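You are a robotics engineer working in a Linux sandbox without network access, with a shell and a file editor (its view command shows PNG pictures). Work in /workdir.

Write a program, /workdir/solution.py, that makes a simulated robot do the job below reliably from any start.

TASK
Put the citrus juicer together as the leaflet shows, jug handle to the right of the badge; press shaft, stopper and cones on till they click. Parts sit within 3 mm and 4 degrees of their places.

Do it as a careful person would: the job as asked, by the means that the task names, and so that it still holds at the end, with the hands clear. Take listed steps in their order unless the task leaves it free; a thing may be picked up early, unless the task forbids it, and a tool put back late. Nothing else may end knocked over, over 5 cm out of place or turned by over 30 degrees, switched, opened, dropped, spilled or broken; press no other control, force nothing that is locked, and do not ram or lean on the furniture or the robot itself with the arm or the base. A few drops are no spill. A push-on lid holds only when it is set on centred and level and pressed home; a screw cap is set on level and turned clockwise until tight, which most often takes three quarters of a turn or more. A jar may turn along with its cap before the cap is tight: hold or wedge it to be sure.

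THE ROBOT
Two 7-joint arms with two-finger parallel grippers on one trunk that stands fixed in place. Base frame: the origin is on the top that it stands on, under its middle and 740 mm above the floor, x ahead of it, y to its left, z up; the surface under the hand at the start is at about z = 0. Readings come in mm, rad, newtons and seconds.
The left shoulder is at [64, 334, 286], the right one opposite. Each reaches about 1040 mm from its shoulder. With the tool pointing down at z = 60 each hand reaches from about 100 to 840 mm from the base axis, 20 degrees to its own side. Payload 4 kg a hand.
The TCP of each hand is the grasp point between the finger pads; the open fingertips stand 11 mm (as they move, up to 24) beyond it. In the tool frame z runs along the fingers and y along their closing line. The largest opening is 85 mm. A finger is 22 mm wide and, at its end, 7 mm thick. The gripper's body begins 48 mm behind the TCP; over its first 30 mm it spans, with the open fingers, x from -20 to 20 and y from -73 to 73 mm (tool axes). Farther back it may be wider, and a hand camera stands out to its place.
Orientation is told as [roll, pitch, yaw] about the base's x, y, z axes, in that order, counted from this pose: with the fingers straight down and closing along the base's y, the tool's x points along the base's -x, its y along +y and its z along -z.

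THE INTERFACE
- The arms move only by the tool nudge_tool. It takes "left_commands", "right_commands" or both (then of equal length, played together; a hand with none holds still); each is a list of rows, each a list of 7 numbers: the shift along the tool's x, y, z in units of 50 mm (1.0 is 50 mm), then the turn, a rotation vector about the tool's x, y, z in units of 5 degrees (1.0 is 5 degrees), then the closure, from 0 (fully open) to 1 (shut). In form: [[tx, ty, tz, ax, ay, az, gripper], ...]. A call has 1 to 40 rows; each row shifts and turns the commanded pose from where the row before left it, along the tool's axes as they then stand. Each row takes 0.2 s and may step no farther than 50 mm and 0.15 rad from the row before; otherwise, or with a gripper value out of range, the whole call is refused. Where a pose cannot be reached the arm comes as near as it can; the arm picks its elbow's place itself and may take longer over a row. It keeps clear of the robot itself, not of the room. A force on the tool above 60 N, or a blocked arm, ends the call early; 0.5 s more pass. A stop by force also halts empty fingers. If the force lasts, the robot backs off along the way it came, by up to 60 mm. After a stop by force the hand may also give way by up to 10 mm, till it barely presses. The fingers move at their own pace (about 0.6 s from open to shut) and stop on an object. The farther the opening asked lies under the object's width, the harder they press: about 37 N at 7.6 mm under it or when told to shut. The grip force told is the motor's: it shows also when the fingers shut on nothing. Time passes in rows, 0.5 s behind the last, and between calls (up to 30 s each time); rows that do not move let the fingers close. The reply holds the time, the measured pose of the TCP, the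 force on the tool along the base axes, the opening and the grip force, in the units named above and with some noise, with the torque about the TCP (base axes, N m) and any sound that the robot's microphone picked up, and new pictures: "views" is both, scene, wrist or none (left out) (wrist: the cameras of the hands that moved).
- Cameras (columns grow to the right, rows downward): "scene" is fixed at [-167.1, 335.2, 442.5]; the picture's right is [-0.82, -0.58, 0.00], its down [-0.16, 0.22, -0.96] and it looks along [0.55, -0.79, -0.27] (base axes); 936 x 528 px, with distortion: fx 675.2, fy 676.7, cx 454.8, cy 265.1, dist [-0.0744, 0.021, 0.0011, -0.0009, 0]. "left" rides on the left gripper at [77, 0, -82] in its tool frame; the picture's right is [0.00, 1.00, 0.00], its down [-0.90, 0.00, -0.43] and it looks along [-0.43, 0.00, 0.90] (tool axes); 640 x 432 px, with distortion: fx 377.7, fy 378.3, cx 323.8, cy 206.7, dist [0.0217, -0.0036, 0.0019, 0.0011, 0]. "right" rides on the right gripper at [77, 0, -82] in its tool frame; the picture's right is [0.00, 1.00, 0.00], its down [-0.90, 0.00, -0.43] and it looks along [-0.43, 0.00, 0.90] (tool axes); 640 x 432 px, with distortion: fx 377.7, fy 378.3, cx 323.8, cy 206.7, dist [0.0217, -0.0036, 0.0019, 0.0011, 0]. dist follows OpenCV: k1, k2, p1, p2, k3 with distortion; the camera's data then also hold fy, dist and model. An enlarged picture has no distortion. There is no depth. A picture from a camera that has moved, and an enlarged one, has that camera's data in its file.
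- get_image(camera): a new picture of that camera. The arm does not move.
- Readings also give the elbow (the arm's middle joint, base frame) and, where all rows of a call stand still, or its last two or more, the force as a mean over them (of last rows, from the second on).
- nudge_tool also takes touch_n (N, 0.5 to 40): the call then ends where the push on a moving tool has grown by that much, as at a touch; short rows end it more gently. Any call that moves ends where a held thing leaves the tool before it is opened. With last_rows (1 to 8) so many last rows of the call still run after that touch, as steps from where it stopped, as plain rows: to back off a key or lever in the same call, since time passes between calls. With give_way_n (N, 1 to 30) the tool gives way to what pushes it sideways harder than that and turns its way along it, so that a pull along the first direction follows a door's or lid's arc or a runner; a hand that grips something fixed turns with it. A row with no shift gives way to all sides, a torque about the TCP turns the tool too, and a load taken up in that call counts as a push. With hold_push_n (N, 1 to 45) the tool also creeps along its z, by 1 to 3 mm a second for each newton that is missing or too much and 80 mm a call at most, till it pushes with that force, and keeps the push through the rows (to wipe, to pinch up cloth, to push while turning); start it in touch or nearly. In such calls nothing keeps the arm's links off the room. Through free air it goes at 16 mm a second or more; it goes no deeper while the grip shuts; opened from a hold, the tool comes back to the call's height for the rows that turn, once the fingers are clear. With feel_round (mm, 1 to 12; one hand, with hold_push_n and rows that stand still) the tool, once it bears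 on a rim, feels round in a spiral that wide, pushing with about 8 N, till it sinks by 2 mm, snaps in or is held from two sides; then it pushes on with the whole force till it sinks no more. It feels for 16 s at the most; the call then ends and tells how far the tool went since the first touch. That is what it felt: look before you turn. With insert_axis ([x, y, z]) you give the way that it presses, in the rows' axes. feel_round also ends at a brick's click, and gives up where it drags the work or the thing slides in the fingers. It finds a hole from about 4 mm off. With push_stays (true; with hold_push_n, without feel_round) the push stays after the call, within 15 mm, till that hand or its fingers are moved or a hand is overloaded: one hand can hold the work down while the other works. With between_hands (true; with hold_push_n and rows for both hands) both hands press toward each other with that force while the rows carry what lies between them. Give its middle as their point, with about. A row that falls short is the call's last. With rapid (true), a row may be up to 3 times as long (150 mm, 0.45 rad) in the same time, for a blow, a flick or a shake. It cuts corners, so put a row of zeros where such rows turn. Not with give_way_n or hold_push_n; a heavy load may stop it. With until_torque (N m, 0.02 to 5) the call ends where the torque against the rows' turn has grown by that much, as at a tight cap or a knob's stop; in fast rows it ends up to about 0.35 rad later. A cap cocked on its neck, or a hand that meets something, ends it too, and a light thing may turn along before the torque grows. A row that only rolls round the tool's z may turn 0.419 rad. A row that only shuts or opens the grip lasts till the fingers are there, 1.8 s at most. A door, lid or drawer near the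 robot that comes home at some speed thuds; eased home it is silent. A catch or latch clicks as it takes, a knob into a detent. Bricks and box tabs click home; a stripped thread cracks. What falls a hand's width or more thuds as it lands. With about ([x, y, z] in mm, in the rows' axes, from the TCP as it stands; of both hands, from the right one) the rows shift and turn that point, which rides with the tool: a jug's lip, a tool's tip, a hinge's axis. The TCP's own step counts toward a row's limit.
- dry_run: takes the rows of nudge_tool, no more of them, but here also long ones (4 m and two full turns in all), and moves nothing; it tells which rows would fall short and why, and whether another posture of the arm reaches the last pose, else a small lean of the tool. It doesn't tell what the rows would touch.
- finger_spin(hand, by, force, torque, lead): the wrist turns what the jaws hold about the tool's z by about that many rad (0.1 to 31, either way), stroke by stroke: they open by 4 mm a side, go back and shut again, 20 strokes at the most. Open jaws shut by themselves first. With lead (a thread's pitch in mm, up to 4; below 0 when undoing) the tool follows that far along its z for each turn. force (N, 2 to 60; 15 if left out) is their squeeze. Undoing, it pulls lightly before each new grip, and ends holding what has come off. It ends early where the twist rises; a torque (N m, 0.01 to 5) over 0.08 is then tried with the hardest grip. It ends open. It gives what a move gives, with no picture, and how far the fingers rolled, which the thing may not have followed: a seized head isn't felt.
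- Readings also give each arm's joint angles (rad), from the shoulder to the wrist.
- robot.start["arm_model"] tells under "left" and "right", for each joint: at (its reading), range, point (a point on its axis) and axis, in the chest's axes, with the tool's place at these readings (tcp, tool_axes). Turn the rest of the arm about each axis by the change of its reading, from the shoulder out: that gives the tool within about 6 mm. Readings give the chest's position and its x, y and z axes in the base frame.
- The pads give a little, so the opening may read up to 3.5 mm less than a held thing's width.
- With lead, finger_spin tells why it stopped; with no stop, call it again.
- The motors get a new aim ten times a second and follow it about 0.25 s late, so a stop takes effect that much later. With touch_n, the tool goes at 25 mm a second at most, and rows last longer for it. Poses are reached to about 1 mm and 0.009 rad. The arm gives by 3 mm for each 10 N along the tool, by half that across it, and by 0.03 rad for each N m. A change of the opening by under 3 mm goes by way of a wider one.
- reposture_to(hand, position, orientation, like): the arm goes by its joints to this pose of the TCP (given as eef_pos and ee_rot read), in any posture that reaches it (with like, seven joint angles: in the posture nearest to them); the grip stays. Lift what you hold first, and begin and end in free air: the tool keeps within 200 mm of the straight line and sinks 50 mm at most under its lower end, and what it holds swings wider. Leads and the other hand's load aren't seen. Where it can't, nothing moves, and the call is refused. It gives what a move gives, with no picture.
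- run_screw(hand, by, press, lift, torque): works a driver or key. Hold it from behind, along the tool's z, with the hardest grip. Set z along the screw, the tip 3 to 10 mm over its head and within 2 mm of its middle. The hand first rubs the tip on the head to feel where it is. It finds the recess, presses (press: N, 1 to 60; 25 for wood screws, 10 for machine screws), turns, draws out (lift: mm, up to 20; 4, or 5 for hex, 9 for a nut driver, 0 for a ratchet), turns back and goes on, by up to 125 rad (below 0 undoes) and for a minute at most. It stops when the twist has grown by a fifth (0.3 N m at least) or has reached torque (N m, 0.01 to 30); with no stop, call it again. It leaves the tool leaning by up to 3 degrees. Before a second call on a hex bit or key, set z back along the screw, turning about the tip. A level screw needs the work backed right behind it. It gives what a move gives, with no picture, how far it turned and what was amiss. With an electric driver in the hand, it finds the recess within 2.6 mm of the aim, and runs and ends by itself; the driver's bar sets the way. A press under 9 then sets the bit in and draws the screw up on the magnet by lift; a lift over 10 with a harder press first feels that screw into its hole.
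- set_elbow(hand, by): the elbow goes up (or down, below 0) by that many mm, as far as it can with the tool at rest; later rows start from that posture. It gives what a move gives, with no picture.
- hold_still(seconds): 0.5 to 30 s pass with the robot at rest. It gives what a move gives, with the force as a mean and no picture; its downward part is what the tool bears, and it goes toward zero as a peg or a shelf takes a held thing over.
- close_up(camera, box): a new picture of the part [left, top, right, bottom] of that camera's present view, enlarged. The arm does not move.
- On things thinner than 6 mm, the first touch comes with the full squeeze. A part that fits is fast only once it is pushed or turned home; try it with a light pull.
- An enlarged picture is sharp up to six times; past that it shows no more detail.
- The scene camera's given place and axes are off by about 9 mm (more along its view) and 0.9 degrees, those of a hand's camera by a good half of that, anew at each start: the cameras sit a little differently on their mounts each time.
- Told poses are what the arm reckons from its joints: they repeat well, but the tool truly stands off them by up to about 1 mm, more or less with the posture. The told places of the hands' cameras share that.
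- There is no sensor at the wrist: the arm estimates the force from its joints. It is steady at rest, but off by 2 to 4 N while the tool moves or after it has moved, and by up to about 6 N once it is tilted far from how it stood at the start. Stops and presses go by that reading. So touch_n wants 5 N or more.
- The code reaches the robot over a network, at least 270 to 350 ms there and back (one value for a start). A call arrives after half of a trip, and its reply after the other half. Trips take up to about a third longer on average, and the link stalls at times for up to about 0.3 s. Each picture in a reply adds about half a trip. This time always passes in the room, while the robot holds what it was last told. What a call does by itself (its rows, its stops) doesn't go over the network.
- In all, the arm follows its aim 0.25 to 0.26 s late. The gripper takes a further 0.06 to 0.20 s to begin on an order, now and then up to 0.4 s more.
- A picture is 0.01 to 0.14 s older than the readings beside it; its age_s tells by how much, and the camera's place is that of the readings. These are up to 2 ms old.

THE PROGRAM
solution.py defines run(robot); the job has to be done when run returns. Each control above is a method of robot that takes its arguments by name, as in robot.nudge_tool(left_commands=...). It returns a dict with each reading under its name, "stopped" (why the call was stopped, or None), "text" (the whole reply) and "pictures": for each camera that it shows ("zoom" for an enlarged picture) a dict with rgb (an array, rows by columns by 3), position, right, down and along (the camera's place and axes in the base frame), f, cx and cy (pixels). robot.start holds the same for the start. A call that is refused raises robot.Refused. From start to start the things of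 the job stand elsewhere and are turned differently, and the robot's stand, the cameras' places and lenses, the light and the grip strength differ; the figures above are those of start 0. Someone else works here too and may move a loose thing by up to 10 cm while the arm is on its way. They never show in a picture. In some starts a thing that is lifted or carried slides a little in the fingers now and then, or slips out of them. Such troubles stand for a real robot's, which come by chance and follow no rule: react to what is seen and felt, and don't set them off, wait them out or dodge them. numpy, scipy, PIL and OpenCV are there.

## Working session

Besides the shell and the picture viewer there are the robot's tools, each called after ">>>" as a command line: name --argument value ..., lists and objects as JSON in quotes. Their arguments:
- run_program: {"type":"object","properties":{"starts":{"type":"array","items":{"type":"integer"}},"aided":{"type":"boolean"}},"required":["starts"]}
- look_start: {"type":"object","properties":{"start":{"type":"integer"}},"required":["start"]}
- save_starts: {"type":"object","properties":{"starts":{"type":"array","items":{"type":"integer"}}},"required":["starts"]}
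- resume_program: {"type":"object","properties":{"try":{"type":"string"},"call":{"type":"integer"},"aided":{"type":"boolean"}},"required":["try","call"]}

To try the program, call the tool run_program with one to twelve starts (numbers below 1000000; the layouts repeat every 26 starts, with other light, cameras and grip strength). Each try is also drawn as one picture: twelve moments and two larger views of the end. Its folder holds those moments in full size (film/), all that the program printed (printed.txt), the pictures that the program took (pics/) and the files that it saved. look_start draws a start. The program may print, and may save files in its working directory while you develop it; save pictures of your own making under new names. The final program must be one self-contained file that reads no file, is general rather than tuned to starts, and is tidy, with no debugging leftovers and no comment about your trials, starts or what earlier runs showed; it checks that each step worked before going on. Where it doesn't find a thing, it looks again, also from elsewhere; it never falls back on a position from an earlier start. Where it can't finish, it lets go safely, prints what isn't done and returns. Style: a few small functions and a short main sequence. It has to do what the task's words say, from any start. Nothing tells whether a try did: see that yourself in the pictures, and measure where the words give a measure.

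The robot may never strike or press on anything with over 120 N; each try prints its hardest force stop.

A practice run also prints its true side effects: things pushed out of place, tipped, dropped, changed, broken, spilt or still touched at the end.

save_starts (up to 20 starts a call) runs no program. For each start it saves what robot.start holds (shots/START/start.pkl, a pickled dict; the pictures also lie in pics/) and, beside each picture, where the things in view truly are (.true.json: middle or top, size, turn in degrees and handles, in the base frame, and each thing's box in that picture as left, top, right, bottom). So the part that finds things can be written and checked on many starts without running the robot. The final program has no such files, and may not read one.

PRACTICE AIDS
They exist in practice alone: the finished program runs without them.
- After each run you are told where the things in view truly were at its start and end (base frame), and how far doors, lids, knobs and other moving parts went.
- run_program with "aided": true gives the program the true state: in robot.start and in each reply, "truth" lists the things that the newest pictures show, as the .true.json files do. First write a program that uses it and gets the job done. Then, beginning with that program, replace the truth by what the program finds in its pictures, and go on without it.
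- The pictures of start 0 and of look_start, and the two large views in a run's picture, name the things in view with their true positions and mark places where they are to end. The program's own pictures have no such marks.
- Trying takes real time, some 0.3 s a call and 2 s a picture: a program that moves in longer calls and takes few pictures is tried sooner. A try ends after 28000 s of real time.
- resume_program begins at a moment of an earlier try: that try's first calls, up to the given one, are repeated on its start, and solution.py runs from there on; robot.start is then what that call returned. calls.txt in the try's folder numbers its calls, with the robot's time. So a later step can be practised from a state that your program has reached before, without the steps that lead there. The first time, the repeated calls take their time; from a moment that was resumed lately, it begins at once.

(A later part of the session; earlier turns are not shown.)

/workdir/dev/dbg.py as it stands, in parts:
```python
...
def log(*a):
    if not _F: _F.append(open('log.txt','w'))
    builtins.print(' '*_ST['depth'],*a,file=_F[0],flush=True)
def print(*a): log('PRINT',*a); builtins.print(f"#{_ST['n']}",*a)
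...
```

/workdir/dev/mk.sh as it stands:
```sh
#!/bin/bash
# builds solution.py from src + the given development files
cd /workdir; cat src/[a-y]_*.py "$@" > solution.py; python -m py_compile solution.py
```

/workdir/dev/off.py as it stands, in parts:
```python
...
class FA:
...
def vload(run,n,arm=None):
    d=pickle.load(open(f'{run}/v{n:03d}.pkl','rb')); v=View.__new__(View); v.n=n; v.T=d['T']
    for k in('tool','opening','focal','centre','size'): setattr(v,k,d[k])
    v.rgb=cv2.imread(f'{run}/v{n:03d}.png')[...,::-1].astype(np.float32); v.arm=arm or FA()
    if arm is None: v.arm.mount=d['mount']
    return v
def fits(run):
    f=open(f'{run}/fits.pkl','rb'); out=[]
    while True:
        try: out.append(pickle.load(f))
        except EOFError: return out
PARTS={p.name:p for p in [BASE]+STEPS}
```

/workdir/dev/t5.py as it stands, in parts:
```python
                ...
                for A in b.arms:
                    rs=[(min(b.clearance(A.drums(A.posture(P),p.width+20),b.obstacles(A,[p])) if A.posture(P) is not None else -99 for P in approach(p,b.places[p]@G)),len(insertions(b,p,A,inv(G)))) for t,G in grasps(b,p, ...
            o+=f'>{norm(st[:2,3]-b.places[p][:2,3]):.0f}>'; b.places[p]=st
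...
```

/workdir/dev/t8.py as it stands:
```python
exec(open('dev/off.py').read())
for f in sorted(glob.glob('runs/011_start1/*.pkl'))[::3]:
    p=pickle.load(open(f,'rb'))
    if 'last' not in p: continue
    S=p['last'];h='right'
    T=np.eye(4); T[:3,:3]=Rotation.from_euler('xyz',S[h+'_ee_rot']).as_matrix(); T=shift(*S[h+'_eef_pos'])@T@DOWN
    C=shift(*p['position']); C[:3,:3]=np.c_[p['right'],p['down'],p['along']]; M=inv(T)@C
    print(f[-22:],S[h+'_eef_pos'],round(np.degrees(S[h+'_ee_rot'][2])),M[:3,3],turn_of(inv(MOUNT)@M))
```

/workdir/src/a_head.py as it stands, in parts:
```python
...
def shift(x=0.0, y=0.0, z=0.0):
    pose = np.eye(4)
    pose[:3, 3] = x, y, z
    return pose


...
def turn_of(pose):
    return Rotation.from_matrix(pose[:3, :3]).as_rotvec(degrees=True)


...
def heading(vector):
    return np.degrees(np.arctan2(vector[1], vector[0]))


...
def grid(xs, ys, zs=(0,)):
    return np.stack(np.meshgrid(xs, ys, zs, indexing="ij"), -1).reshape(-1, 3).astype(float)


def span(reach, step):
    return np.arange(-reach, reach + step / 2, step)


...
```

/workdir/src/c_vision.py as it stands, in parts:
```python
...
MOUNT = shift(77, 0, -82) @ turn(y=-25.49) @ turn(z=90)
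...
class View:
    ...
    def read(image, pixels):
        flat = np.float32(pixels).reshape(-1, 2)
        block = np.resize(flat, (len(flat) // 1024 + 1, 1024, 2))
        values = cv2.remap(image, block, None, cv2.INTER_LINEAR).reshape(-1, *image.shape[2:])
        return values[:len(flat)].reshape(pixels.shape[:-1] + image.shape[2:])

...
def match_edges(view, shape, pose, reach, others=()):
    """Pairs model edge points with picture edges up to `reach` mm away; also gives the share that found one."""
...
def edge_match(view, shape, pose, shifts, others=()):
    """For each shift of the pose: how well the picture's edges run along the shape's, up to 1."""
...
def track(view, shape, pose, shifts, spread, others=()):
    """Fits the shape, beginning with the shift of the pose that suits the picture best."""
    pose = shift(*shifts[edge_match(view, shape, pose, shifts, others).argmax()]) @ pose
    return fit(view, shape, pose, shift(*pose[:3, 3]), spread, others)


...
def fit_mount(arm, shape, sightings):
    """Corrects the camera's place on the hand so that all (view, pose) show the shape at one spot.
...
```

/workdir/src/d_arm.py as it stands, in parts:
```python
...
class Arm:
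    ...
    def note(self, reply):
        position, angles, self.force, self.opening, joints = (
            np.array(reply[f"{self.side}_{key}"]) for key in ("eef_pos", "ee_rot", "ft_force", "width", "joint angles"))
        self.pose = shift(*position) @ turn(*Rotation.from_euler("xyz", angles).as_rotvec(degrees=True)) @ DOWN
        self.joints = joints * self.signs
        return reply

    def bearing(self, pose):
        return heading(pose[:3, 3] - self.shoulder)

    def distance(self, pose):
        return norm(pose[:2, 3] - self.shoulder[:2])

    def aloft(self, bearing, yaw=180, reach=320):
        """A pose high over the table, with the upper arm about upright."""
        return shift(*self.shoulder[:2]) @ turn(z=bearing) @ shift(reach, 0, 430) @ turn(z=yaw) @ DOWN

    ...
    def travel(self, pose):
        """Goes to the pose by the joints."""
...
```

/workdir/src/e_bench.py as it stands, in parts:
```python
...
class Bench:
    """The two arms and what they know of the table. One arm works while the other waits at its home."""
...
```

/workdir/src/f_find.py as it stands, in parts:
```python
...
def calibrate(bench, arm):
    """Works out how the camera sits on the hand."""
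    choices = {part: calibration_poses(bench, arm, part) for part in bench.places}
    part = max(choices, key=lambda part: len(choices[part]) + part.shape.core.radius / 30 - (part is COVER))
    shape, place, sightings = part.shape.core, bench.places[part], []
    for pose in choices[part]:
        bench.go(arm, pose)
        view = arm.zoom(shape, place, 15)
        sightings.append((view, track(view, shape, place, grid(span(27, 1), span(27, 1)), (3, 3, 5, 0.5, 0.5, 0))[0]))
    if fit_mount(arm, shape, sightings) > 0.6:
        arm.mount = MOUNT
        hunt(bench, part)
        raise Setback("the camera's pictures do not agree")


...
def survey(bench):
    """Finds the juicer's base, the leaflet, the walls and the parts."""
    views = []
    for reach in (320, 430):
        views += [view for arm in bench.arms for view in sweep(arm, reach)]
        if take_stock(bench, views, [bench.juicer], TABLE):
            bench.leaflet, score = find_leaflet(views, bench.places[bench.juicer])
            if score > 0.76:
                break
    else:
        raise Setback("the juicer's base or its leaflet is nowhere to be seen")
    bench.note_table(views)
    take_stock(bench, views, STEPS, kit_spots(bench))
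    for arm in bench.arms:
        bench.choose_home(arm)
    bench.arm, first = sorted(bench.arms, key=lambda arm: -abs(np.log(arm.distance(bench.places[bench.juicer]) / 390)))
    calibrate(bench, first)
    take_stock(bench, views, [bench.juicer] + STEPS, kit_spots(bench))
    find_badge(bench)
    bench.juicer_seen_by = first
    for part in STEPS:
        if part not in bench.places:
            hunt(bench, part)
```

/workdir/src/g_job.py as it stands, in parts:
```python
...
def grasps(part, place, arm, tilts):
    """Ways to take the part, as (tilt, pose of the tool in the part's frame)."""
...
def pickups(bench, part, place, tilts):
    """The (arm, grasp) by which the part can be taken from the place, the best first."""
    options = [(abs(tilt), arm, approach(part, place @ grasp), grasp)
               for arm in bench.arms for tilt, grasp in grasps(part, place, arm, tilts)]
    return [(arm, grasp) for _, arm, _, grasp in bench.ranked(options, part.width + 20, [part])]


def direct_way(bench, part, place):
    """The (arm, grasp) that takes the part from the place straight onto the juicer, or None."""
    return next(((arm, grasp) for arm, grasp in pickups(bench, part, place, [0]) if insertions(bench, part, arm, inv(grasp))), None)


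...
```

```bash
cd /workdir && sed -i "s#runs/011_start1/\*.pkl'))\[::3\]#runs/00[4-8]_start1/*.pkl'))[::2]#; s/if 'last' not in p: continue/if not isinstance(p,dict) or 'last' not in p or 'position' not in p: continue/" dev/t8.py && python dev/t8.py | head -40
```

```text
ns/004_start1/leaf.pkl [539.7, -266.0, 260.5] 0 [ 75.95   0.14 -80.82] [-0.04  0.06 -0.  ]
s/004_start1/leaf1.pkl [539.7, -266.0, 260.5] 0 [ 75.89   0.14 -80.74] [-0.02  0.06  0.  ]
s/004_start1/leaf3.pkl [539.7, -266.0, 260.5] 0 [ 75.95   0.14 -80.82] [-0.02  0.06  0.  ]
ns/005_start1/leaf.pkl [424.3, -159.4, 352.6] 0 [ 76.33  -0.65 -79.92] [0.04 0.28 0.13]
s/005_start1/leaf1.pkl [424.3, -159.4, 352.6] 0 [ 76.33  -0.65 -79.92] [0.07 0.29 0.15]
s/005_start1/leaf3.pkl [424.3, -159.4, 352.6] 0 [ 76.33  -0.65 -79.92] [0.06 0.28 0.14]
start1/dust_cover0.pkl [456.2, -376.6, 201.7] 0 [ 76.24  -0.14 -80.81] [-0.07  0.05 -0.04]
start1/dust_cover1.pkl [403.9, -376.8, 189.5] 0 [ 76.12   0.23 -80.7 ] [-0.09  0.07 -0.05]
start1/dust_cover2.pkl [325.1, -376.5, 181.1] 0 [ 76.02   0.17 -80.24] [ 0.1   0.15 -0.02]
ine_juice_sieve0_w.pkl [398.0, -500.6, 369.9] 0 [ 78.76 530.13  57.03] [-0.31  0.23 -0.6 ]
tart1/juice_jug0_w.pkl [234.7, -453.6, 201.0] 0 [ 76.33  -0.05 -80.48] [-0.2  -0.25 -0.14]
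tart1/juice_jug1_w.pkl [182.0, -454.2, 188.2] 0 [ 75.97   0.05 -80.91] [ 0.18  0.09 -0.02]
tart1/juice_jug2_w.pkl [144.2, -454.2, 184.2] 0 [ 76.38  -0.1  -80.71] [0.06 0.13 0.05]
rt1/juicer_base0_w.pkl [292.3, -176.7, 200.3] 0 [ 75.99  -0.06 -80.48] [-0.04  0.09 -0.05]
rt1/juicer_base1_w.pkl [238.2, -177.3, 187.7] 0 [ 75.7    0.15 -80.9 ] [ 0.18  0.16 -0.07]
rt1/juicer_base2_w.pkl [153.5, -176.1, 179.8] 0 [ 76.26   0.45 -80.31] [ 0.1  -0.01 -0.05]
rge_reamer_cone0_w.pkl [497.3, -534.3, 192.4] 0 [ 76.69   0.65 -80.84] [-0.33 -0.2  -0.07]
rge_reamer_cone1_w.pkl [444.1, -533.7, 180.1] 0 [ 76.14  -0.16 -80.54] [ 0.03  0.15 -0.  ]
rge_reamer_cone2_w.pkl [359.9, -534.4, 169.8] 0 [ 76.65  -0.13 -80.38] [ 0.09  0.16 -0.02]
006_start1/panel00.pkl [439.6, -159.6, 370.3] 0 [ 76.26  -0.57 -79.54] [-0.02  0.38  0.16]
006_start1/panel02.pkl [439.6, -159.6, 370.3] 0 [ 76.26  -0.57 -79.54] [-0.02  0.37  0.16]
006_start1/panel10.pkl [439.6, -159.6, 370.3] 0 [ 76.26  -0.57 -79.54] [-0.02  0.38  0.16]
006_start1/panel12.pkl [439.6, -159.6, 370.3] 0 [ 76.26  -0.57 -79.54] [-0.02  0.37  0.15]
006_start1/panel20.pkl [439.6, -159.6, 370.3] 0 [ 76.26  -0.57 -79.54] [-0.02  0.37  0.16]
006_start1/panel22.pkl [439.6, -159.6, 370.3] 0 [ 76.26  -0.57 -79.54] [-0.03  0.37  0.16]
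start1/pulp_wiper0.pkl [452.9, -171.0, 171.9] -1 [ 76.21   0.31 -80.72] [-0.02 -0.   -0.12]
start1/pulp_wiper1.pkl [398.8, -169.6, 160.4] 0 [ 76.27   0.23 -80.87] [ 0.    0.07 -0.05]
start1/pulp_wiper2.pkl [315.3, -169.3, 151.7] 0 [ 76.49   0.14 -79.99] [ 0.1   0.06 -0.01]
small_reamer_cone0.pkl [398.1, -500.6, 369.8] 0 [ 26.15 545.78  54.04] [16.2  -0.08 -0.5 ]
small_reamer_cone1.pkl [398.0, -500.6, 369.8] 0 [ 27.24 544.18  55.25] [15.74  0.13 -0.42]
small_reamer_cone2.pkl [398.0, -500.7, 369.8] 0 [ 68.57 530.31  75.98] [ 6.68 -0.45 -0.92]
tart1/drive_shaft0.pkl [323.4, 211.5, 218.2] 0 [ 75.75   0.11 -80.37] [-0.1  -0.05 -0.01]
tart1/drive_shaft1.pkl [269.2, 210.8, 203.8] 0 [ 76.21  -0.13 -80.92] [-0.03  0.09 -0.01]
tart1/drive_shaft2.pkl [187.2, 211.1, 194.9] 0 [ 78.23  -0.08 -81.04] [ 0.19  0.16 -0.06]
art1/drive_shaft_s.pkl [399.6, -500.8, 370.0] 0 [ 310.8  1269.33  -74.25] [  60.77  -47.57 -113.35]
tart1/dust_cover_s.pkl [399.6, -500.8, 370.0] 0 [ 310.8  1269.33  -74.25] [  60.77  -47.57 -113.35]
/fine_juice_sieve0.pkl [268.5, 19.9, 178.8] 0 [ 76.19  -0.03 -81.24] [-0.13  0.04 -0.04]
/fine_juice_sieve1.pkl [215.2, 19.8, 167.2] 0 [ 75.94   0.35 -80.33] [0.07 0.03 0.  ]
/fine_juice_sieve2.pkl [130.2, 19.8, 156.8] 0 [ 75.74   0.43 -80.09] [ 0.12  0.05 -0.01]
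fine_juice_sieve_s.pkl [399.6, -500.8, 370.0] 0 [ 310.8  1269.33  -74.25] [  60.77  -47.57 -113.35]
```

```bash
cd /workdir && cat > dev/e3.py <<'E'

np.set_printoptions(suppress=True,precision=2,linewidth=200)
def run(robot):
    b=Bench(robot); f=open('log.txt','w')
    for a in b.arms:
        for reach,z in((320,0),(450,-120)):
            for yaw in (40,130,220,310):
                P=shift(z=z)@a.aloft(a.bearing(a.home),yaw,reach); a.travel(P); p0=a.pose
                r=robot.get_image(camera=a.side); keys=list(r); p=r['pictures'][a.side]
                C=shift(*p['position']); C[:3,:3]=np.c_[p['right'],p['down'],p['along']]
                a.note(robot.hold_still(seconds=1)); p1=a.pose
                p=robot.get_image(camera=a.side)['pictures'][a.side]
                C2=shift(*p['position']); C2[:3,:3]=np.c_[p['right'],p['down'],p['along']]
                print(a.side[0],reach,round(heading(-P[:,0])),'p0',p0[:3,3]-P[:3,3],'p1',p1[:3,3]-P[:3,3],'C1',(C@inv(MOUNT))[:3,3]-P[:3,3],'C2',(C2@inv(MOUNT))[:3,3]-P[:3,3],'M',(inv(p1)@C2)[:3,3],turn_of(inv(p1@MOUNT)@C2),file=f)
        a.travel(a.home)
    print(keys,file=f)
E
dev/mk.sh dev/e3.py
```

```text
(no output)
```

>>> run_program --starts '[1]'

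```text
start 1: the program ran to its end; ended at 173 s after 66 calls; force stops 0; side effects: none; picture: runs/013_start1/film.png
truly, at the start (base frame, mm): juicer base middle [273.0, -177.0, 35.0], turned -115.0 degrees; juice jug middle [217.0, -454.0, 35.0], turned 96.0 degrees; fine juice sieve middle [250.0, 20.0, 14.0], turned 144.0 degrees; pulp strainer middle [457.0, 195.0, 17.0], turned -139.0 degrees; pulp wiper middle [434.0, -170.0, 8.0], turned -83.0 degrees; dust cover middle [438.0, -377.0, 37.0], turned -106.0 degrees; drive shaft middle [305.0, 211.0, 52.0], turned 130.0 degrees; spout stopper middle [461.0, 79.0, 11.0], turned 13.0 degrees; small reamer cone middle [423.0, -30.0, 20.0], turned -81.0 degrees; large reamer cone middle [479.0, -534.0, 27.0], turned -24.0 degrees; juicer leaflet middle [629.0, -160.0, 133.0], turned -90.0 degrees; press spindle middle [325.0, 335.0, 31.0], turned -90.0 degrees; spindle holder middle [325.0, 335.0, 15.0], turned -90.0 degrees
truly, at the end (base frame, mm): juicer base middle [273.0, -177.0, 35.0], turned -115.0 degrees; juice jug middle [217.0, -454.0, 35.0], turned 96.0 degrees; fine juice sieve middle [250.0, 20.0, 14.0], turned 144.0 degrees; pulp strainer middle [457.0, 195.0, 17.0], turned -139.0 degrees; pulp wiper middle [434.0, -170.0, 8.0], turned -83.0 degrees; dust cover middle [438.0, -377.0, 37.0], turned -106.0 degrees; drive shaft middle [305.0, 211.0, 52.0], turned 130.0 degrees; spout stopper middle [461.0, 79.0, 11.0], turned 13.0 degrees; small reamer cone middle [423.0, -30.0, 20.0], turned -81.0 degrees; large reamer cone middle [479.0, -534.0, 27.0], turned -24.0 degrees; press spindle middle [325.0, 335.0, 31.0], turned -90.0 degrees; juicer leaflet middle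 [629.0, -160.0, 133.0], turned -90.0 degrees
```

```bash
cd /workdir && cat runs/013_start1/log.txt
```

```text
l 320 3 p0 [-0.1  -0.04  0.4 ] p1 [ 0.1  -0.24  0.3 ] C1 [-0.25 -0.18  0.07] C2 [-0.16 -0.28 -0.03] M [ 77.38  -0.12 -81.55] [-0.09  0.05 -0.01]
l 320 93 p0 [ 0.1   0.26 -0.3 ] p1 [ 0.1   0.26 -0.2 ] C1 [-0.45  0.4  -0.66] C2 [-0.42  0.39 -0.66] M [ 76.95   0.56 -81.44] [-0.07 -0.05 -0.07]
l 320 -177 p0 [-0.3   0.26 -0.2 ] p1 [-0.3   0.26 -0.3 ] C1 [-0.67  0.35 -0.53] C2 [-0.68  0.35 -0.53] M [ 76.57  -0.22 -81.83] [ 0.04  0.06 -0.01]
l 320 -87 p0 [-0.   -0.14 -0.3 ] p1 [-0.   -0.14 -0.3 ] C1 [-0.3  -0.17 -0.57] C2 [-0.31 -0.17 -0.58] M [ 76.95  -0.53 -81.76] [ 0.02  0.09 -0.08]
l 450 3 p0 [-0.4  -0.17  0.2 ] p1 [-0.3  -0.17  0.2 ] C1 [-0.7  -0.01  0.01] C2 [-0.7   0.   -0.09] M [ 77.46   0.26 -81.65] [-0.04 -0.05 -0.03]
l 450 93 p0 [ 0.1  -0.17  0.  ] p1 [ 0.1  -0.17  0.  ] C1 [-0.35  0.04 -0.5 ] C2 [-0.35  0.04 -0.5 ] M [ 76.72   0.29 -81.55] [ 0.04  0.05 -0.09]
l 450 -177 p0 [0.   0.03 0.2 ] p1 [0.1  0.13 0.1 ] C1 [-0.23  0.19 -0.38] C2 [-0.25  0.23 -0.46] M [ 76.64  -0.26 -81.45] [ 0.01  0.03 -0.14]
l 450 -87 p0 [ 0.2  -0.07 -0.1 ] p1 [ 0.3  -0.07 -0.2 ] C1 [ 0.13  0.02 -0.58] C2 [ 0.12  0.02 -0.58] M [ 77.07  -0.45 -81.65] [ 0.02  0.12 -0.06]
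r 320 45 p0 [0.21 0.25 0.4 ] p1 [0.21 0.25 0.3 ] C1 [ 0.75  0.72 -1.01] C2 [ 0.76  0.72 -1.01] M [ 76.34  -0.1  -80.63] [-0.04 -0.   -0.05]
r 320 135 p0 [ 0.21  0.15 -0.4 ] p1 [ 0.21  0.15 -0.3 ] C1 [ 1.04  0.63 -1.67] C2 [ 0.95  0.64 -1.67] M [ 77.19  -0.92 -80.63] [ 0.    0.01 -0.06]
r 320 -135 p0 [ 0.01 -0.15  0.  ] p1 [ 0.11 -0.15  0.  ] C1 [ 0.86 -0.18 -1.38] C2 [ 0.86 -0.16 -1.38] M [ 77.43   0.56 -80.7 ] [ 0.06 -0.    0.02]
r 320 -45 p0 [ 0.01  0.25 -0.5 ] p1 [ 0.11  0.25 -0.5 ] C1 [ 0.85  0.33 -1.82] C2 [ 0.94  0.32 -1.82] M [ 76.55   0.39 -80.59] [-0.06  0.1  -0.09]
r 450 45 p0 [-0.15  0.49  0.5 ] p1 [-0.15  0.39  0.6 ] C1 [ 0.47  0.8  -1.1 ] C2 [ 0.46  0.81 -1.1 ] M [ 76.37  -0.25 -80.2 ] [-0.07  0.02 -0.12]
r 450 135 p0 [-0.05 -0.51 -0.1 ] p1 [-0.05 -0.41 -0.1 ] C1 [ 0.37  0.06 -1.77] C2 [ 0.38  0.06 -1.77] M [ 77.01  -0.67 -80.3 ] [-0.02 -0.01 -0.08]
r 450 -135 p0 [-0.15 -0.11  0.  ] p1 [-0.15 -0.01  0.  ] C1 [ 0.46 -0.06 -1.8 ] C2 [ 0.45 -0.05 -1.81] M [ 77.29   0.46 -80.3 ] [0.08 0.   0.01]
r 450 -45 p0 [ 0.15 -0.31 -0.3 ] p1 [ 0.25 -0.31 -0.4 ] C1 [ 0.91  0.29 -1.99] C2 [ 0.79  0.28 -1.99] M [ 77.09   0.79 -80.34] [-0.05 -0.01 -0.05]
['stopped', 'text', 'taken', 'pictures']
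```

```bash
cd /workdir && cat > dev/t7.py <<'E'
exec(open('dev/off.py').read())
for run in ('runs/012_start1','runs/012_start11'):
    a=FA(); F=fits(run)[:7]; sh=PARTS[F[0][1]].shape.core
    V=[vload(run,f[0],a) for f in F]; T=V[0].T[F[0][1]]; P=shift(*T['centre'][:2])@shift(3,-3)
    t=time.time()
    S=[(v,track(v,sh,P,grid(span(27,1.5),span(27,1.5),span(12,3)),(3,3,5,.5,.5,0))[0]) for v in V]
    for v,p in S: print(p[:3,3],edge_match(v,sh,p,np.zeros((1,3))),match_edges(v,sh,p,.6)[3])
    print(time.time()-t,fit_mount(a,sh,S),(inv(MOUNT)@a.mount)[:3,3],turn_of(inv(MOUNT)@a.mount),T['centre'])
    S=[(v,track(v,sh,P,grid(span(9,1),span(9,1),span(2,2)),(3,3,5,.5,.5,0))[0]) for v in V]
    for v,p in S: print(p[:3,3],edge_match(v,sh,p,np.zeros((1,3))),match_edges(v,sh,p,.6)[3])
    print(fit_mount(a,sh,S),(inv(MOUNT)@a.mount)[:3,3],turn_of(inv(MOUNT)@a.mount))
E
python dev/t7.py
```

```text
[ 271.72 -177.09    7.29] [0.86] 0.9198813056379822
[ 273.21 -178.39    8.67] [0.9] 0.8788732394366198
[ 272.2  -178.61    7.15] [0.88] 0.9791666666666666
[ 272.85 -176.99    7.09] [0.88] 0.9826086956521739
[ 273.35 -178.61    7.57] [0.86] 0.9074626865671642
[ 271.63 -178.55    6.89] [0.88] 0.9178470254957507
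[ 273.18 -176.93    7.33] [0.86] 0.8902077151335311
2.7668004035949707 0.5026158914900607 [-1.88  0.53  7.65] [0.87 0.45 0.02] [273.0, -177.0, 35.0]
[ 272.32 -177.76   -0.55] [0.86] 0.9080118694362018
[ 272.6  -178.19    0.15] [0.9] 0.9206798866855525
[ 272.69 -177.92   -0.51] [0.88] 0.9791666666666666
[ 272.8  -177.85    0.28] [0.86] 0.9612068965517241
[ 272.7  -177.9    -0.39] [0.86] 0.924924924924925
[ 272.91 -178.28   -0.33] [0.88] 0.9178470254957507
[ 272.68 -177.64   -0.47] [0.86] 0.9169139465875371
0.4246009138371573 [-1.77  0.51  7.71] [ 0.86  0.41 -0.03]
[ 311.5  -165.68    3.36] [0.86] 0.9710982658959537
[ 312.67 -162.34    3.37] [0.91] 0.9663865546218487
[ 310.88 -160.9     3.08] [0.87] 0.9584569732937686
[ 308.   -161.01    3.92] [0.85] 0.9601769911504425
[ 307.11 -161.69    3.  ] [0.86] 0.9462686567164179
[ 306.65 -165.07    3.13] [0.91] 0.9150141643059491
[ 307.63 -166.61    3.18] [0.86] 0.9391304347826087
2.4591588973999023 0.4930081355948988 [2.54 0.78 3.72] [0.34 0.1  0.05] [309.0, -164.0, 35.0]
[ 309.03 -163.75   -0.11] [0.86] 0.9682080924855492
[ 309.62 -163.13   -0.27] [0.91] 0.9719887955182073
[ 309.38 -163.67   -0.35] [0.87] 0.9554896142433235
[ 309.23 -163.94    0.83] [0.85] 0.9601769911504425
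[ 309.55 -163.64   -0.52] [0.86] 0.9462686567164179
[ 309.24 -163.25   -0.16] [0.91] 0.9065155807365439
[ 309.1  -163.87   -0.31] [0.86] 0.9420289855072463
0.48666687493195687 [2.56 0.79 3.81] [0.34 0.1  0.02]
```

```bash
cd /workdir && python - <<'E'
s=open('src/f_find.py').read()
s=s.replace("grid(span(27, 1), span(27, 1)), (3, 3, 5, 0.5, 0.5, 0))[0]))","shifts, (3, 3, 5, 0.5, 0.5, 0))[0]))")
s=s.replace("    for pose in choices[part]:\n","    shifts = grid(span(27, 1.5), span(27, 1.5), span(18, 3))\n    for pose in choices[part]:\n")
s=s.replace("sightings) > 0.6:","sightings) > 0.9:")
open('src/f_find.py','w').write(s)
E
cat dev/tab.py | head -30; python dev/tab.py | cut -c1-250 | head -60
```

```text
import json,pickle,glob,numpy as np
import cv2
names=["juicer base","juice jug","fine juice sieve","pulp strainer","pulp wiper","dust cover","drive shaft","spout stopper","small reamer cone","large reamer cone","juicer leaflet"]
tiles=[]
alln=set()
for s in range(26):
    T={}
    L=[]
    for c in ['left','right','scene']:
        for t in json.load(open(f'shots/{s}/pics/000_{c}.true.json'))['things']:
            T[t['name']]=t; L.append(t); alln.add(t['name'])
    st=pickle.load(open(f'shots/{s}/start.pkl','rb'))
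    print(s,'L',st['left_eef_pos'],st['left_ee_rot'],'R',st['right_eef_pos'],st['right_ee_rot'],'cam',st['pictures']['scene']['position'],st['pictures']['scene']['along'])
    print('   ',' | '.join(f"{n.split()[-2][:2]+n.split()[-1][:4]} {T[n]['centre'][0]:.0f},{T[n]['centre'][1]:.0f},{T[n]['yaw']:.0f}" for n in names if n in T))
    if s<3: print([(n,T[n]['size']) for n in names if n in T])
    im=np.full((300,600,3),255,np.uint8)
    P=lambda x,y:(int(300-y/4),int(260-x/4))
    for t in L:
        x,y,_=t['centre'];a,b,_=t['size'];w=np.radians(t['yaw'])
        pts=[P(x+np.cos(w)*i*a/2-np.sin(w)*j*b/2,y+np.sin(w)*i*a/2+np.cos(w)*j*b/2) for i,j in[(1,1),(1,-1),(-1,-1),(-1,1)]]
        col=(0,0,255) if t['name'] in names else (150,150,150)
        if a==b: cv2.circle(im,P(x,y),int(a/8),col)
        else: cv2.polylines(im,[np.array(pts)],True,col)
        if t['name'] in names: cv2.putText(im,t['name'].split()[-1][:3],P(x,y),0,.35,(0,0,0))
    for y in(334,-334): cv2.circle(im,P(64,y),12,(255,0,0),2)
    cv2.putText(im,str(s),(5,20),0,.7,(0,0,0))
    tiles.append(im[50:])
tiles+= [tiles[0]*0]
cv2.imwrite('dev/lay.png',np.vstack([np.hstack(tiles[i:i+3]) for i in range(0,27,3)]))
print(alln)
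0 L [457.7, -39.7, 372.1] [0.0, 0.0, -0.002] R [208.8, -781.8, 296.9] [-0.002, 0.0, -0.002] cam [-167.1  335.2  442.5] [ 0.5534 -0.7869 -0.273 ]
    jubase 315,-660,-90 | jujug 255,-877,-50 | jusiev 231,-473,-3 | pustra 436,-329,73 | puwipe 449,-641,110 | ducove 453,-896,-97 | drshaf 368,-469,125 | spstop 488,-1059,-55 | recone 280,-324,166 | recone 343,-1061,62
[('juicer base', [138.0, 138.0, 70.0]), ('juice jug', [188.0, 120.0, 70.0]), ('fine juice sieve', [126.0, 126.0, 27.0]), ('pulp strainer', [118.0, 118.0, 34.0]), ('pulp wiper', [90.0, 26.0, 16.0]), ('dust cover', [126.0, 126.0, 73.0]), ('drive shaft'
1 L [362.1, 102.2, 372.6] [-0.004, 0.0, -0.005] R [456.3, -294.0, 344.5] [0.004, 0.002, 0.0] cam [ 86.1 767.6 448.7] [ 0.3729 -0.8688 -0.3259]
    jubase 273,-177,-115 | jujug 217,-454,96 | jusiev 250,20,144 | pustra 457,195,-139 | puwipe 434,-170,-83 | ducove 438,-377,-106 | drshaf 305,211,130 | spstop 461,79,13 | recone 423,-30,-81 | recone 479,-534,-24 | juleaf 629,-160,-90
[('juicer base', [138.0, 138.0, 70.0]), ('juice jug', [188.0, 120.0, 70.0]), ('fine juice sieve', [126.0, 126.0, 27.0]), ('pulp strainer', [118.0, 118.0, 34.0]), ('pulp wiper', [90.0, 26.0, 16.0]), ('dust cover', [126.0, 126.0, 73.0]), ('drive shaft'
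2 L [459.8, -22.7, 374.1] [-0.001, -0.002, 0.002] R [449.2, -437.4, 354.9] [0.0, -0.002, 0.0] cam [-646.6   39.3  362.2] [ 0.9693 -0.1343 -0.206 ]
    jubase 214,-204,-50 | jujug 325,-416,178 | jusiev 131,-60,-45 | pustra 204,211,-142 | puwipe 372,-70,25 | ducove 492,-241,72 | drshaf 331,-161,-154 | spstop 513,-390,175 | recone 120,89,-135 | recone 633,-334,-46 | juleaf 487,49,-45
[('juicer base', [138.0, 138.0, 70.0]), ('juice jug', [188.0, 120.0, 70.0]), ('fine juice sieve', [126.0, 126.0, 27.0]), ('pulp strainer', [118.0, 118.0, 34.0]), ('pulp wiper', [90.0, 26.0, 16.0]), ('dust cover', [126.0, 126.0, 73.0]), ('drive shaft'
3 L [430.8, 616.7, 319.5] [0.0, -0.001, -0.002] R [372.7, 53.3, 330.3] [-0.002, 0.003, -0.003] cam [  2.6 994.2 541.4] [ 0.3359 -0.8255 -0.4536]
    jubase 212,129,-156 | jujug 133,-121,91 | jusiev 216,422,79 | pustra 394,302,-89 | puwipe 375,150,58 | ducove 337,-71,-56 | drshaf 341,409,33 | spstop 288,307,-158 | recone 542,373,149 | recone 464,-233,18 | juleaf 579,90,-90
4 L [485.2, 244.5, 311.2] [0.0, 0.0, 0.0] R [438.4, -138.0, 297.7] [-0.001, 0.002, 0.0] cam [ 63.1 696.7 536.7] [ 0.2194 -0.8498 -0.4793]
    jubase 337,-177,87 | jusiev 145,58,-83 | pustra 365,82,-92 | puwipe 460,-58,-179 | ducove 458,-391,-91 | drshaf 456,187,38 | spstop 303,-16,144 | recone 343,203,-54 | juleaf 629,-160,-90
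5 L [459.5, -11.1, 373.0] [0.0, 0.0, -0.002] R [61.9, -676.6, 367.2] [0.0, 0.0, 0.0] cam [-210.5  674.   607.6] [ 0.369  -0.8757 -0.3114]
    jubase 268,-689,-95 | jujug 154,-948,109 | jusiev 297,-517,-96 | pustra 466,-409,-133 | puwipe 493,-684,-87 | ducove 399,-911,-117 | drshaf 409,-608,169 | spstop 387,-790,156 | recone 209,-394,116 | recone 301,-1166,-69
6 L [455.9, -55.0, 372.4] [0.0, 0.0, -0.002] R [430.7, -503.5, 354.3] [0.0, -0.002, 0.0] cam [-418.1  631.8  638.9] [ 0.5665 -0.7288 -0.3846]
    jubase 316,-367,-87 | jujug 262,-554,12 | jusiev 181,-137,94 | pustra 397,-146,-53 | puwipe 448,-371,-103 | ducove 452,-570,-83 | drshaf 436,-456,-78 | spstop 525,-740,143 | recone 313,6,170 | juleaf 634,-356,-89
7 L [540.8, -51.3, 291.2] [0.0, 0.0, 0.0] R [375.0, -440.2, 355.6] [0.0, 0.0, 0.002] cam [-910.6   55.6  523. ] [ 0.9394 -0.1604 -0.303 ]
    jubase 232,-242,-48 | jujug 339,-403,-44 | jusiev 106,-137,131 | pustra 158,96,-19 | puwipe 380,-156,56 | ducove 490,-267,-48 | drshaf 165,-57,126 | spstop 415,-513,167 | recone 5,-214,-143 | recone 625,-449,155 | juleaf 500,-20,-45
8 L [455.9, -61.5, 372.2] [0.0, 0.0, -0.002] R [403.5, -451.7, 299.7] [0.0, 0.0, -0.002] cam [-167.1  289.4  504.3] [ 0.5529 -0.7087 -0.4383]
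    jubase 358,-379,-73 | jujug 111,-525,-64 | jusiev 200,-149,141 | pustra 390,-183,-115 | puwipe 483,-391,-96 | ducove 628,-638,164 | drshaf 225,-346,-126 | spstop 495,-542,-84 | recone 473,-37,-158 | recone 472,-746,177 | juleaf 625,-270,-91
9 L [365.5, 88.5, 337.6] [-0.002, -0.002, 0.0] R [465.6, -280.3, 363.1] [0.0, -0.002, 0.0] cam [-581.6    3.4  471.5] [ 0.925  -0.1339 -0.3555]
    jubase 279,-189,-46 | jujug 317,-447,-126 | jusiev 126,-92,-71 | pustra 214,60,-37 | puwipe 342,-40,70 | ducove 463,-251,-63 | drshaf 227,223,140 | spstop 424,-89,-130 | recone 98,173,0 | recone 580,-478,-30 | juleaf 452,85,-45
10 L [437.1, 431.4, 311.7] [0.0, 0.0, -0.003] R [375.7, 20.5, 345.5] [0.001, 0.0, -0.002] cam [-271.  1574.1  436.5] [ 0.356  -0.9181 -0.1741]
    jubase 285,79,-69 | jujug 176,-135,-177 | jusiev 208,339,107 | pustra 457,248,-85 | puwipe 444,-9,-1 | ducove 425,-193,-99 | drshaf 436,115,95 | spstop 438,48,-58 | recone 367,386,-153 | recone 338,-325,-92 | juleaf 638,68,-91
11 L [429.1, 163.8, 345.7] [0.0, 0.0, -0.003] R [474.9, -264.7, 263.7] [0.0, -0.002, -0.002] cam [ -13.9   44.2 1050.9] [ 0.2852 -0.1285 -0.9498]
    jubase 309,-164,-89 | jujug 322,-566,-7 | jusiev 181,12,52 | pustra 442,56,-108 | puwipe 488,-214,107 | ducove 305,-391,151 | drshaf 330,115,8 | spstop 463,-385,68 | recone 406,195,41 | recone 560,-489,9 | juleaf 630,-175,-90
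12 L [457.1, -47.8, 373.2] [0.0, 0.0, 0.0] R [206.4, -781.6, 286.7] [0.0, 0.0, 0.0] cam [-957.4 1281.9  749.1] [ 0.5463 -0.7921 -0.2722]
    jubase 207,-546,-176 | jujug 210,-804,52 | jusiev 290,-374,5 | pustra 446,-333,-82 | puwipe 455,-500,-105 | ducove 423,-784,-112 | drshaf 341,-624,148 | spstop 474,-655,10 | recone 277,-241,-140 | recone 252,-1009,-32
13 L [421.4, 519.0, 324.5] [0.0, 0.0, 0.0] R [374.3, 36.8, 328.3] [0.0, 0.0, -0.002] cam [-359.1 1158.9  465. ] [ 0.5482 -0.7965 -0.2549]
    jubase 272,48,-76 | jujug 201,-145,160 | jusiev 245,269,105 | pustra 432,271,-85 | puwipe 466,60,52 | ducove 406,-222,-78 | drshaf 412,145,159 | spstop 478,-25,144 | recone 364,401,67 | juleaf 629,40,-90
14 L [543.3, -17.1, 302.0] [0.0, 0.0, 0.0] R [467.4, -534.7, 320.0] [0.0, 0.0, -0.002] cam [-475.2  598.4  432.4] [ 0.6192 -0.7477 -0.24  ]
    jubase 277,-510,3 | jujug 108,-701,79 | jusiev 249,-117,-95 | pustra 349,-317,-174 | puwipe 420,-473,-165 | ducove 437,-631,-93 | drshaf 463,-309,-64 | spstop 244,-384,167 | recone 377,-138,-33 | recone 469,-752,-87 | juleaf 633,-431,-90
15 L [417.0, 523.2, 272.0] [0.0, 0.003, 0.001] R [375.8, 18.7, 288.8] [0.0, 0.0, -0.002] cam [-109.9  900.8  501.2] [ 0.4213 -0.8251 -0.3764]
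    jubase 313,41,-91 | jusiev 139,184,-158 | pustra 450,197,-82 | puwipe 291,174,38 | ducove 402,-118,-84 | drshaf 434,48,-101 | spstop 476,-241,-80 | recone 407,339,135 | recone 418,-308,-161 | juleaf 632,32,-90
16 L [429.7, 429.9, 269.5] [0.0, 0.002, 0.0] R [376.1, 8.2, 303.5] [-0.002, -0.001, 0.0] cam [ -77.6  117.9 1116.1] [ 0.2472 -0.1093 -0.9628]
    jubase 175,-13,-115 | jujug 208,-310,-88 | jusiev 181,210,17 | pustra 345,209,-86 | puwipe 365,80,-93 | ducove 360,-215,-90 | drshaf 351,-34,-116 | spstop 203,-177,137 | recone 314,362,67 | recone 310,-460,-23 | juleaf 538,-29,-91
17 L [403.7, 438.0, 285.8] [0.0, -0.002, -0.002] R [375.8, -12.4, 360.5] [0.0, 0.0, 0.0] cam [-800.1  939.8  513.2] [ 0.7574 -0.5979 -0.2623]
    jubase 215,40,-90 | jujug 169,-158,-127 | jusiev 45,167,-105 | pustra 254,305,-82 | puwipe 335,46,87 | ducove 356,-154,-89 | drshaf 390,16,-175 | spstop 87,10,-168 | recone 401,404,25 | recone 383,-334,-29 | juleaf 533,56,-91
18 L [377.1, 510.9, 365.6] [0.002, -0.001, -0.002] R [373.1, 51.4, 241.6] [-0.002, 0.0, -0.002] cam [-261.8 1270.5  488.8] [ 0.3739 -0.8822 -0.2862]
    jubase 230,94,-102 | jujug 192,-137,-156 | jusiev 253,325,-174 | pustra 401,312,-91 | puwipe 403,38,-82 | ducove 392,-95,-86 | spstop 384,174,148 | recone 354,463,-31 | juleaf 579,90,-90
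19 L [456.8, -51.5, 363.1] [0.0, 0.002, 0.0] R [338.1, -523.1, 347.4] [0.0, 0.0, 0.0] cam [-672.5 1073.2  551.6] [ 0.5777 -0.7853 -0.2226]
    jubase 299,-356,-96 | jujug 204,-666,53 | jusiev 184,-97,143 | pustra 409,-140,-170 | puwipe 227,-234,-6 | ducove 460,-565,-90 | drshaf 337,-475,-168 | spstop 486,-426,-134 | recone 502,32,47 | recone 379,-728,11 | juleaf 637,-329,-89
20 L [392.1, 513.0, 308.4] [0.0, 0.0, 0.0] R [451.0, 87.3, 302.6] [0.001, 0.0, 0.0] cam [-86.5 968.5 442.6] [ 0.3978 -0.8556 -0.3312]
    jubase 239,99,-174 | jujug 246,-101,-170 | jusiev 199,302,18 | pustra 405,282,-59 | puwipe 448,59,-18 | ducove 451,-121,-97 | drshaf 366,109,-47 | spstop 524,-289,-86 | recone 403,420,-26 | recone 338,-259,-113 | juleaf 634,21,-91
21 L [459.5, -14.3, 373.2] [-0.002, 0.0, 0.0] R [433.2, -525.7, 359.2] [0.0, 0.0, 0.0] cam [-1417.3    71.2   490.7] [ 0.974  -0.1266 -0.1881]
    jubase 210,-245,-40 | jujug 319,-437,119 | jusiev 92,-117,150 | pustra 233,229,-109 | puwipe 344,-111,114 | ducove 492,-251,-70 | drshaf 260,6,95 | spstop 359,-303,101 | recone 113,132,78 | recone 599,-342,94 | juleaf 487,49,-45
22 L [504.7, 200.8, 264.8] [0.0, 0.0, 0.0] R [438.0, -139.1, 332.6] [0.002, 0.0, 0.0] cam [-833.  2209.   944.1] [ 0.4291 -0.855  -0.2914]
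    jubase 267,-168,111 | jujug 280,-419,112 | jusiev 261,45,170 | pustra 434,64,-90 | puwipe 405,-75,105 | ducove 460,-365,-90 | drshaf 462,180,169 | spstop 494,-170,137 | recone 311,174,-149 | recone 318,-593,126 | juleaf 634,-130,-91
23 L [369.4, -70.1, 373.0] [0.0, 0.0, -0.002] R [167.3, -662.0, 337.2] [0.002, 0.0, 0.0] cam [-171.4  270.6  460.1] [ 0.5516 -0.7841 -0.2845]
    jubase 289,-672,161 | jujug 255,-951,103 | jusiev 234,-478,-116 | pustra 411,-455,-91 | puwipe 461,-619,-105 | ducove 440,-858,-102 | drshaf 350,-287,144 | spstop 216,-788,-6 | recone 443,-307,-3 | recone 482,-1008,-85
24 L [480.7, 538.8, 320.1] [-0.002, -0.002, 0.002] R [376.1, 12.5, 282.5] [0.0, 0.0, 0.0] cam [ -82.2 1239.8  623.4] [ 0.3587 -0.852  -0.3814]
    jubase 322,61,-89 | jujug 288,-133,85 | jusiev 271,365,-58 | pustra 440,310,-90 | puwipe 424,1,90 | ducove 443,-150,-82 | drshaf 434,171,70 | spstop 316,200,69 | recone 551,385,-163 | recone 496,-316,-68 | juleaf 629,90,-90
25 L [458.4, -38.9, 372.2] [0.0, 0.0, 0.0] R [169.6, -662.6, 365.3] [0.0, 0.0, 0.0] cam [-176.6  317.9  390.2] [ 0.5764 -0.7872 -0.2193]
    jubase 315,-658,-87 | jujug 183,-893,94 | jusiev 226,-471,-178 | pustra 535,-323,97 | puwipe 446,-737,-92 | ducove 366,-890,109 | drshaf 433,-596,75 | spstop 481,-943,123 | recone 341,-314,83 | recone 252,-1039,93
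{'small reamer cone', 'pasta press base', 'thumb nut', 'pulp strainer', 'dust cover', 'pulp wiper', 'fine juice sieve', 'juicer leaflet', 'three-armed plate', 'pasta press leaflet', 'juicer base', 'spindle holder', 'wooden leg', 'large reamer cone', 
```

```bash
cd /workdir && python - <<'E'
s=open('src/f_find.py').read()
s=s.replace("""    bench.arm, first = sorted(bench.arms, key=lambda arm: -abs(np.log(arm.distance(bench.places[bench.juicer]) / 390)))
""","""    bench.arm, first = sorted(bench.arms, key=lambda arm: sum(
        (10 if part is bench.juicer else 1) for part, place in bench.places.items() if 230 < arm.distance(place) < 690))
""")
open('src/f_find.py','w').write(s)
s=open('src/g_job.py').read()
s=s.replace("pickups(bench, part, place, [0]) if","pickups(bench, part, place, (0, -12, 12, -24, 24)) if")
s=s.replace("options = [(abs(tilt), arm,","options = [(2 * abs(tilt), arm,")
open('src/g_job.py','w').write(s)
s=open('dev/t5.py').read()
s=s.replace("grasps(b,p,A) if t==0]","grasps(p,b.places[p],A,[0])]")
open('dev/t5.py','w').write(s)
E
time python dev/t5.py
```

```text
start0/ True 0.87 [12.52  5.92] -1.2 -610 190 -570 [67, -72] 2.5 0.7 3.1 [(9, -12), (11,), (9, 4), (14,), (7,), (13,), (9, -12), (11,), None, (12,)]
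      r0@341 | r0@588 | r24@851 | r0@230 | r0@386 | r0@500 | r12@224 | r12@784 | r12@693 | 0.7
start11 True 0.91 [ 1.72 -0.39] -1.2 -590 200 -540 [66, -46] 2.4 0.7 3.3 [(4, -3), (12,), (10, 11), (3,), (9,), (10,), (4, -2), (11,), (5,), (4,)]
      r0@515 | r0@350 | r0@405 | r0@369 | r0@542 | r0@440 | r0@617 | r0@528 | r0@251 | 1.3
start14 True 0.85 [5.52 6.83] -0.3 -610 180 -590 [69, -67] 2.4 0.7 3.3 [(14, -4), (7,), (8, -6), (9,), (2,), (10,), (12, 1), (4,), (15,), (14,)]
      r0@402 | r0@372 | r12@201 | r0@285 | r0@299 | r0@380 | r0@367 | r0@602 | r0@496 | 1.0
start17 True 0.82 [-5.25  3.1 ] -0.1 -590 200 -570 [67, -5] 2.3 0.7 3.4 [(11, 88), (13,), (11, 1), (16,), (12,), (6,), (12, -12), (2,), (13,), (11,)]
      r0@490 | l0@494 |the spout stopper is out of reach | r0@509 | r0@666 | r12@478 | l0@351 | r0@318 | r0@347 | 1.5
start2/ True 0.91 [-2.14 -1.31] -0.7 -590 190 -550 [-36, -65] 2.4 0.7 3.0 [(1, 1), (9,), (8, -1), (4,), (1,), (6,), (2, -1), (6,), (0,), (2,)]
      r0@312 | r12@287 | r0@457 | r0@280 | r0@566 | r0@406 | r0@427 | r0@573 | r0@441 | 1.2
start3/ True 0.89 [-2.58  3.68] 0.0 -590 200 -550 [68, 1] 2.1 0.6 2.7 [(7, 1), (3,), (8, 1), (4,), (5,), (5,), (6, 0), (7,), (6,), (6,)]
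      l0@294 | l0@465 | r0@674 | l0@186 | l0@337 | l0@363 | l12@486 | r0@420 | r0@375 | 1.0
start5/ True 0.85 [  1.01 -88.99] -1.2 -600 180 -560 [70, -90] 2.1 0.7 2.2 [(5, 0), (7,), (9, -2), (3,), (2,), (8,), (1, -1), (7,), (8,), (8,)]
      r0@451 | r0@633 | r0@566 | r0@301 | r0@417 | r12@559 | r24@168 | r36@864>231> r0@637 | r0@674 | 0.9
start7/ True 0.85 [-6.16  4.56] -1.0 -580 180 -540 [-38, -69] 2.4 0.8 3.7 [(7, 2), None, (8, -4), (4,), (17,), (8,), (8, 1), (16,), (10,), (7,)]
      r0@292 | r12@288 | r12@404 | r0@190 | r0@433 | r0@365 | l0@547 | r0@572 | r0@437 | 1.4
start8/ True 0.90 [-2.04  0.57] -0.3 -600 200 -640 [65, -70] 2.4 0.9 3.8 [(2, 5), (2,), (7, 6), (1,), (3,), (6,), (3, 0), (4,), (8,), (2,)]
      r12@167 | r12@196 | r0@483 | r0@231 | r0@359 |the pulp wiper is out of reach | r0@506 | r0@578 | r0@646 | 1.3
start9/ True 0.89 [ 0.32 -4.42] 0.3 -600 190 -590 [-33, -68] 2.7 0.8 3.6 [(2, -1), (1,), (10, -1), (3,), (4,), (3,), (3, 0), (3,), (6,), (6,)]
      r0@578 | r0@288 | r0@433 | r0@244 | r0@418 | r0@402 | r0@501 | r0@537 | r0@415 | 1.4
real	1m15.968s
user	1m17.457s
sys	0m2.278s
```

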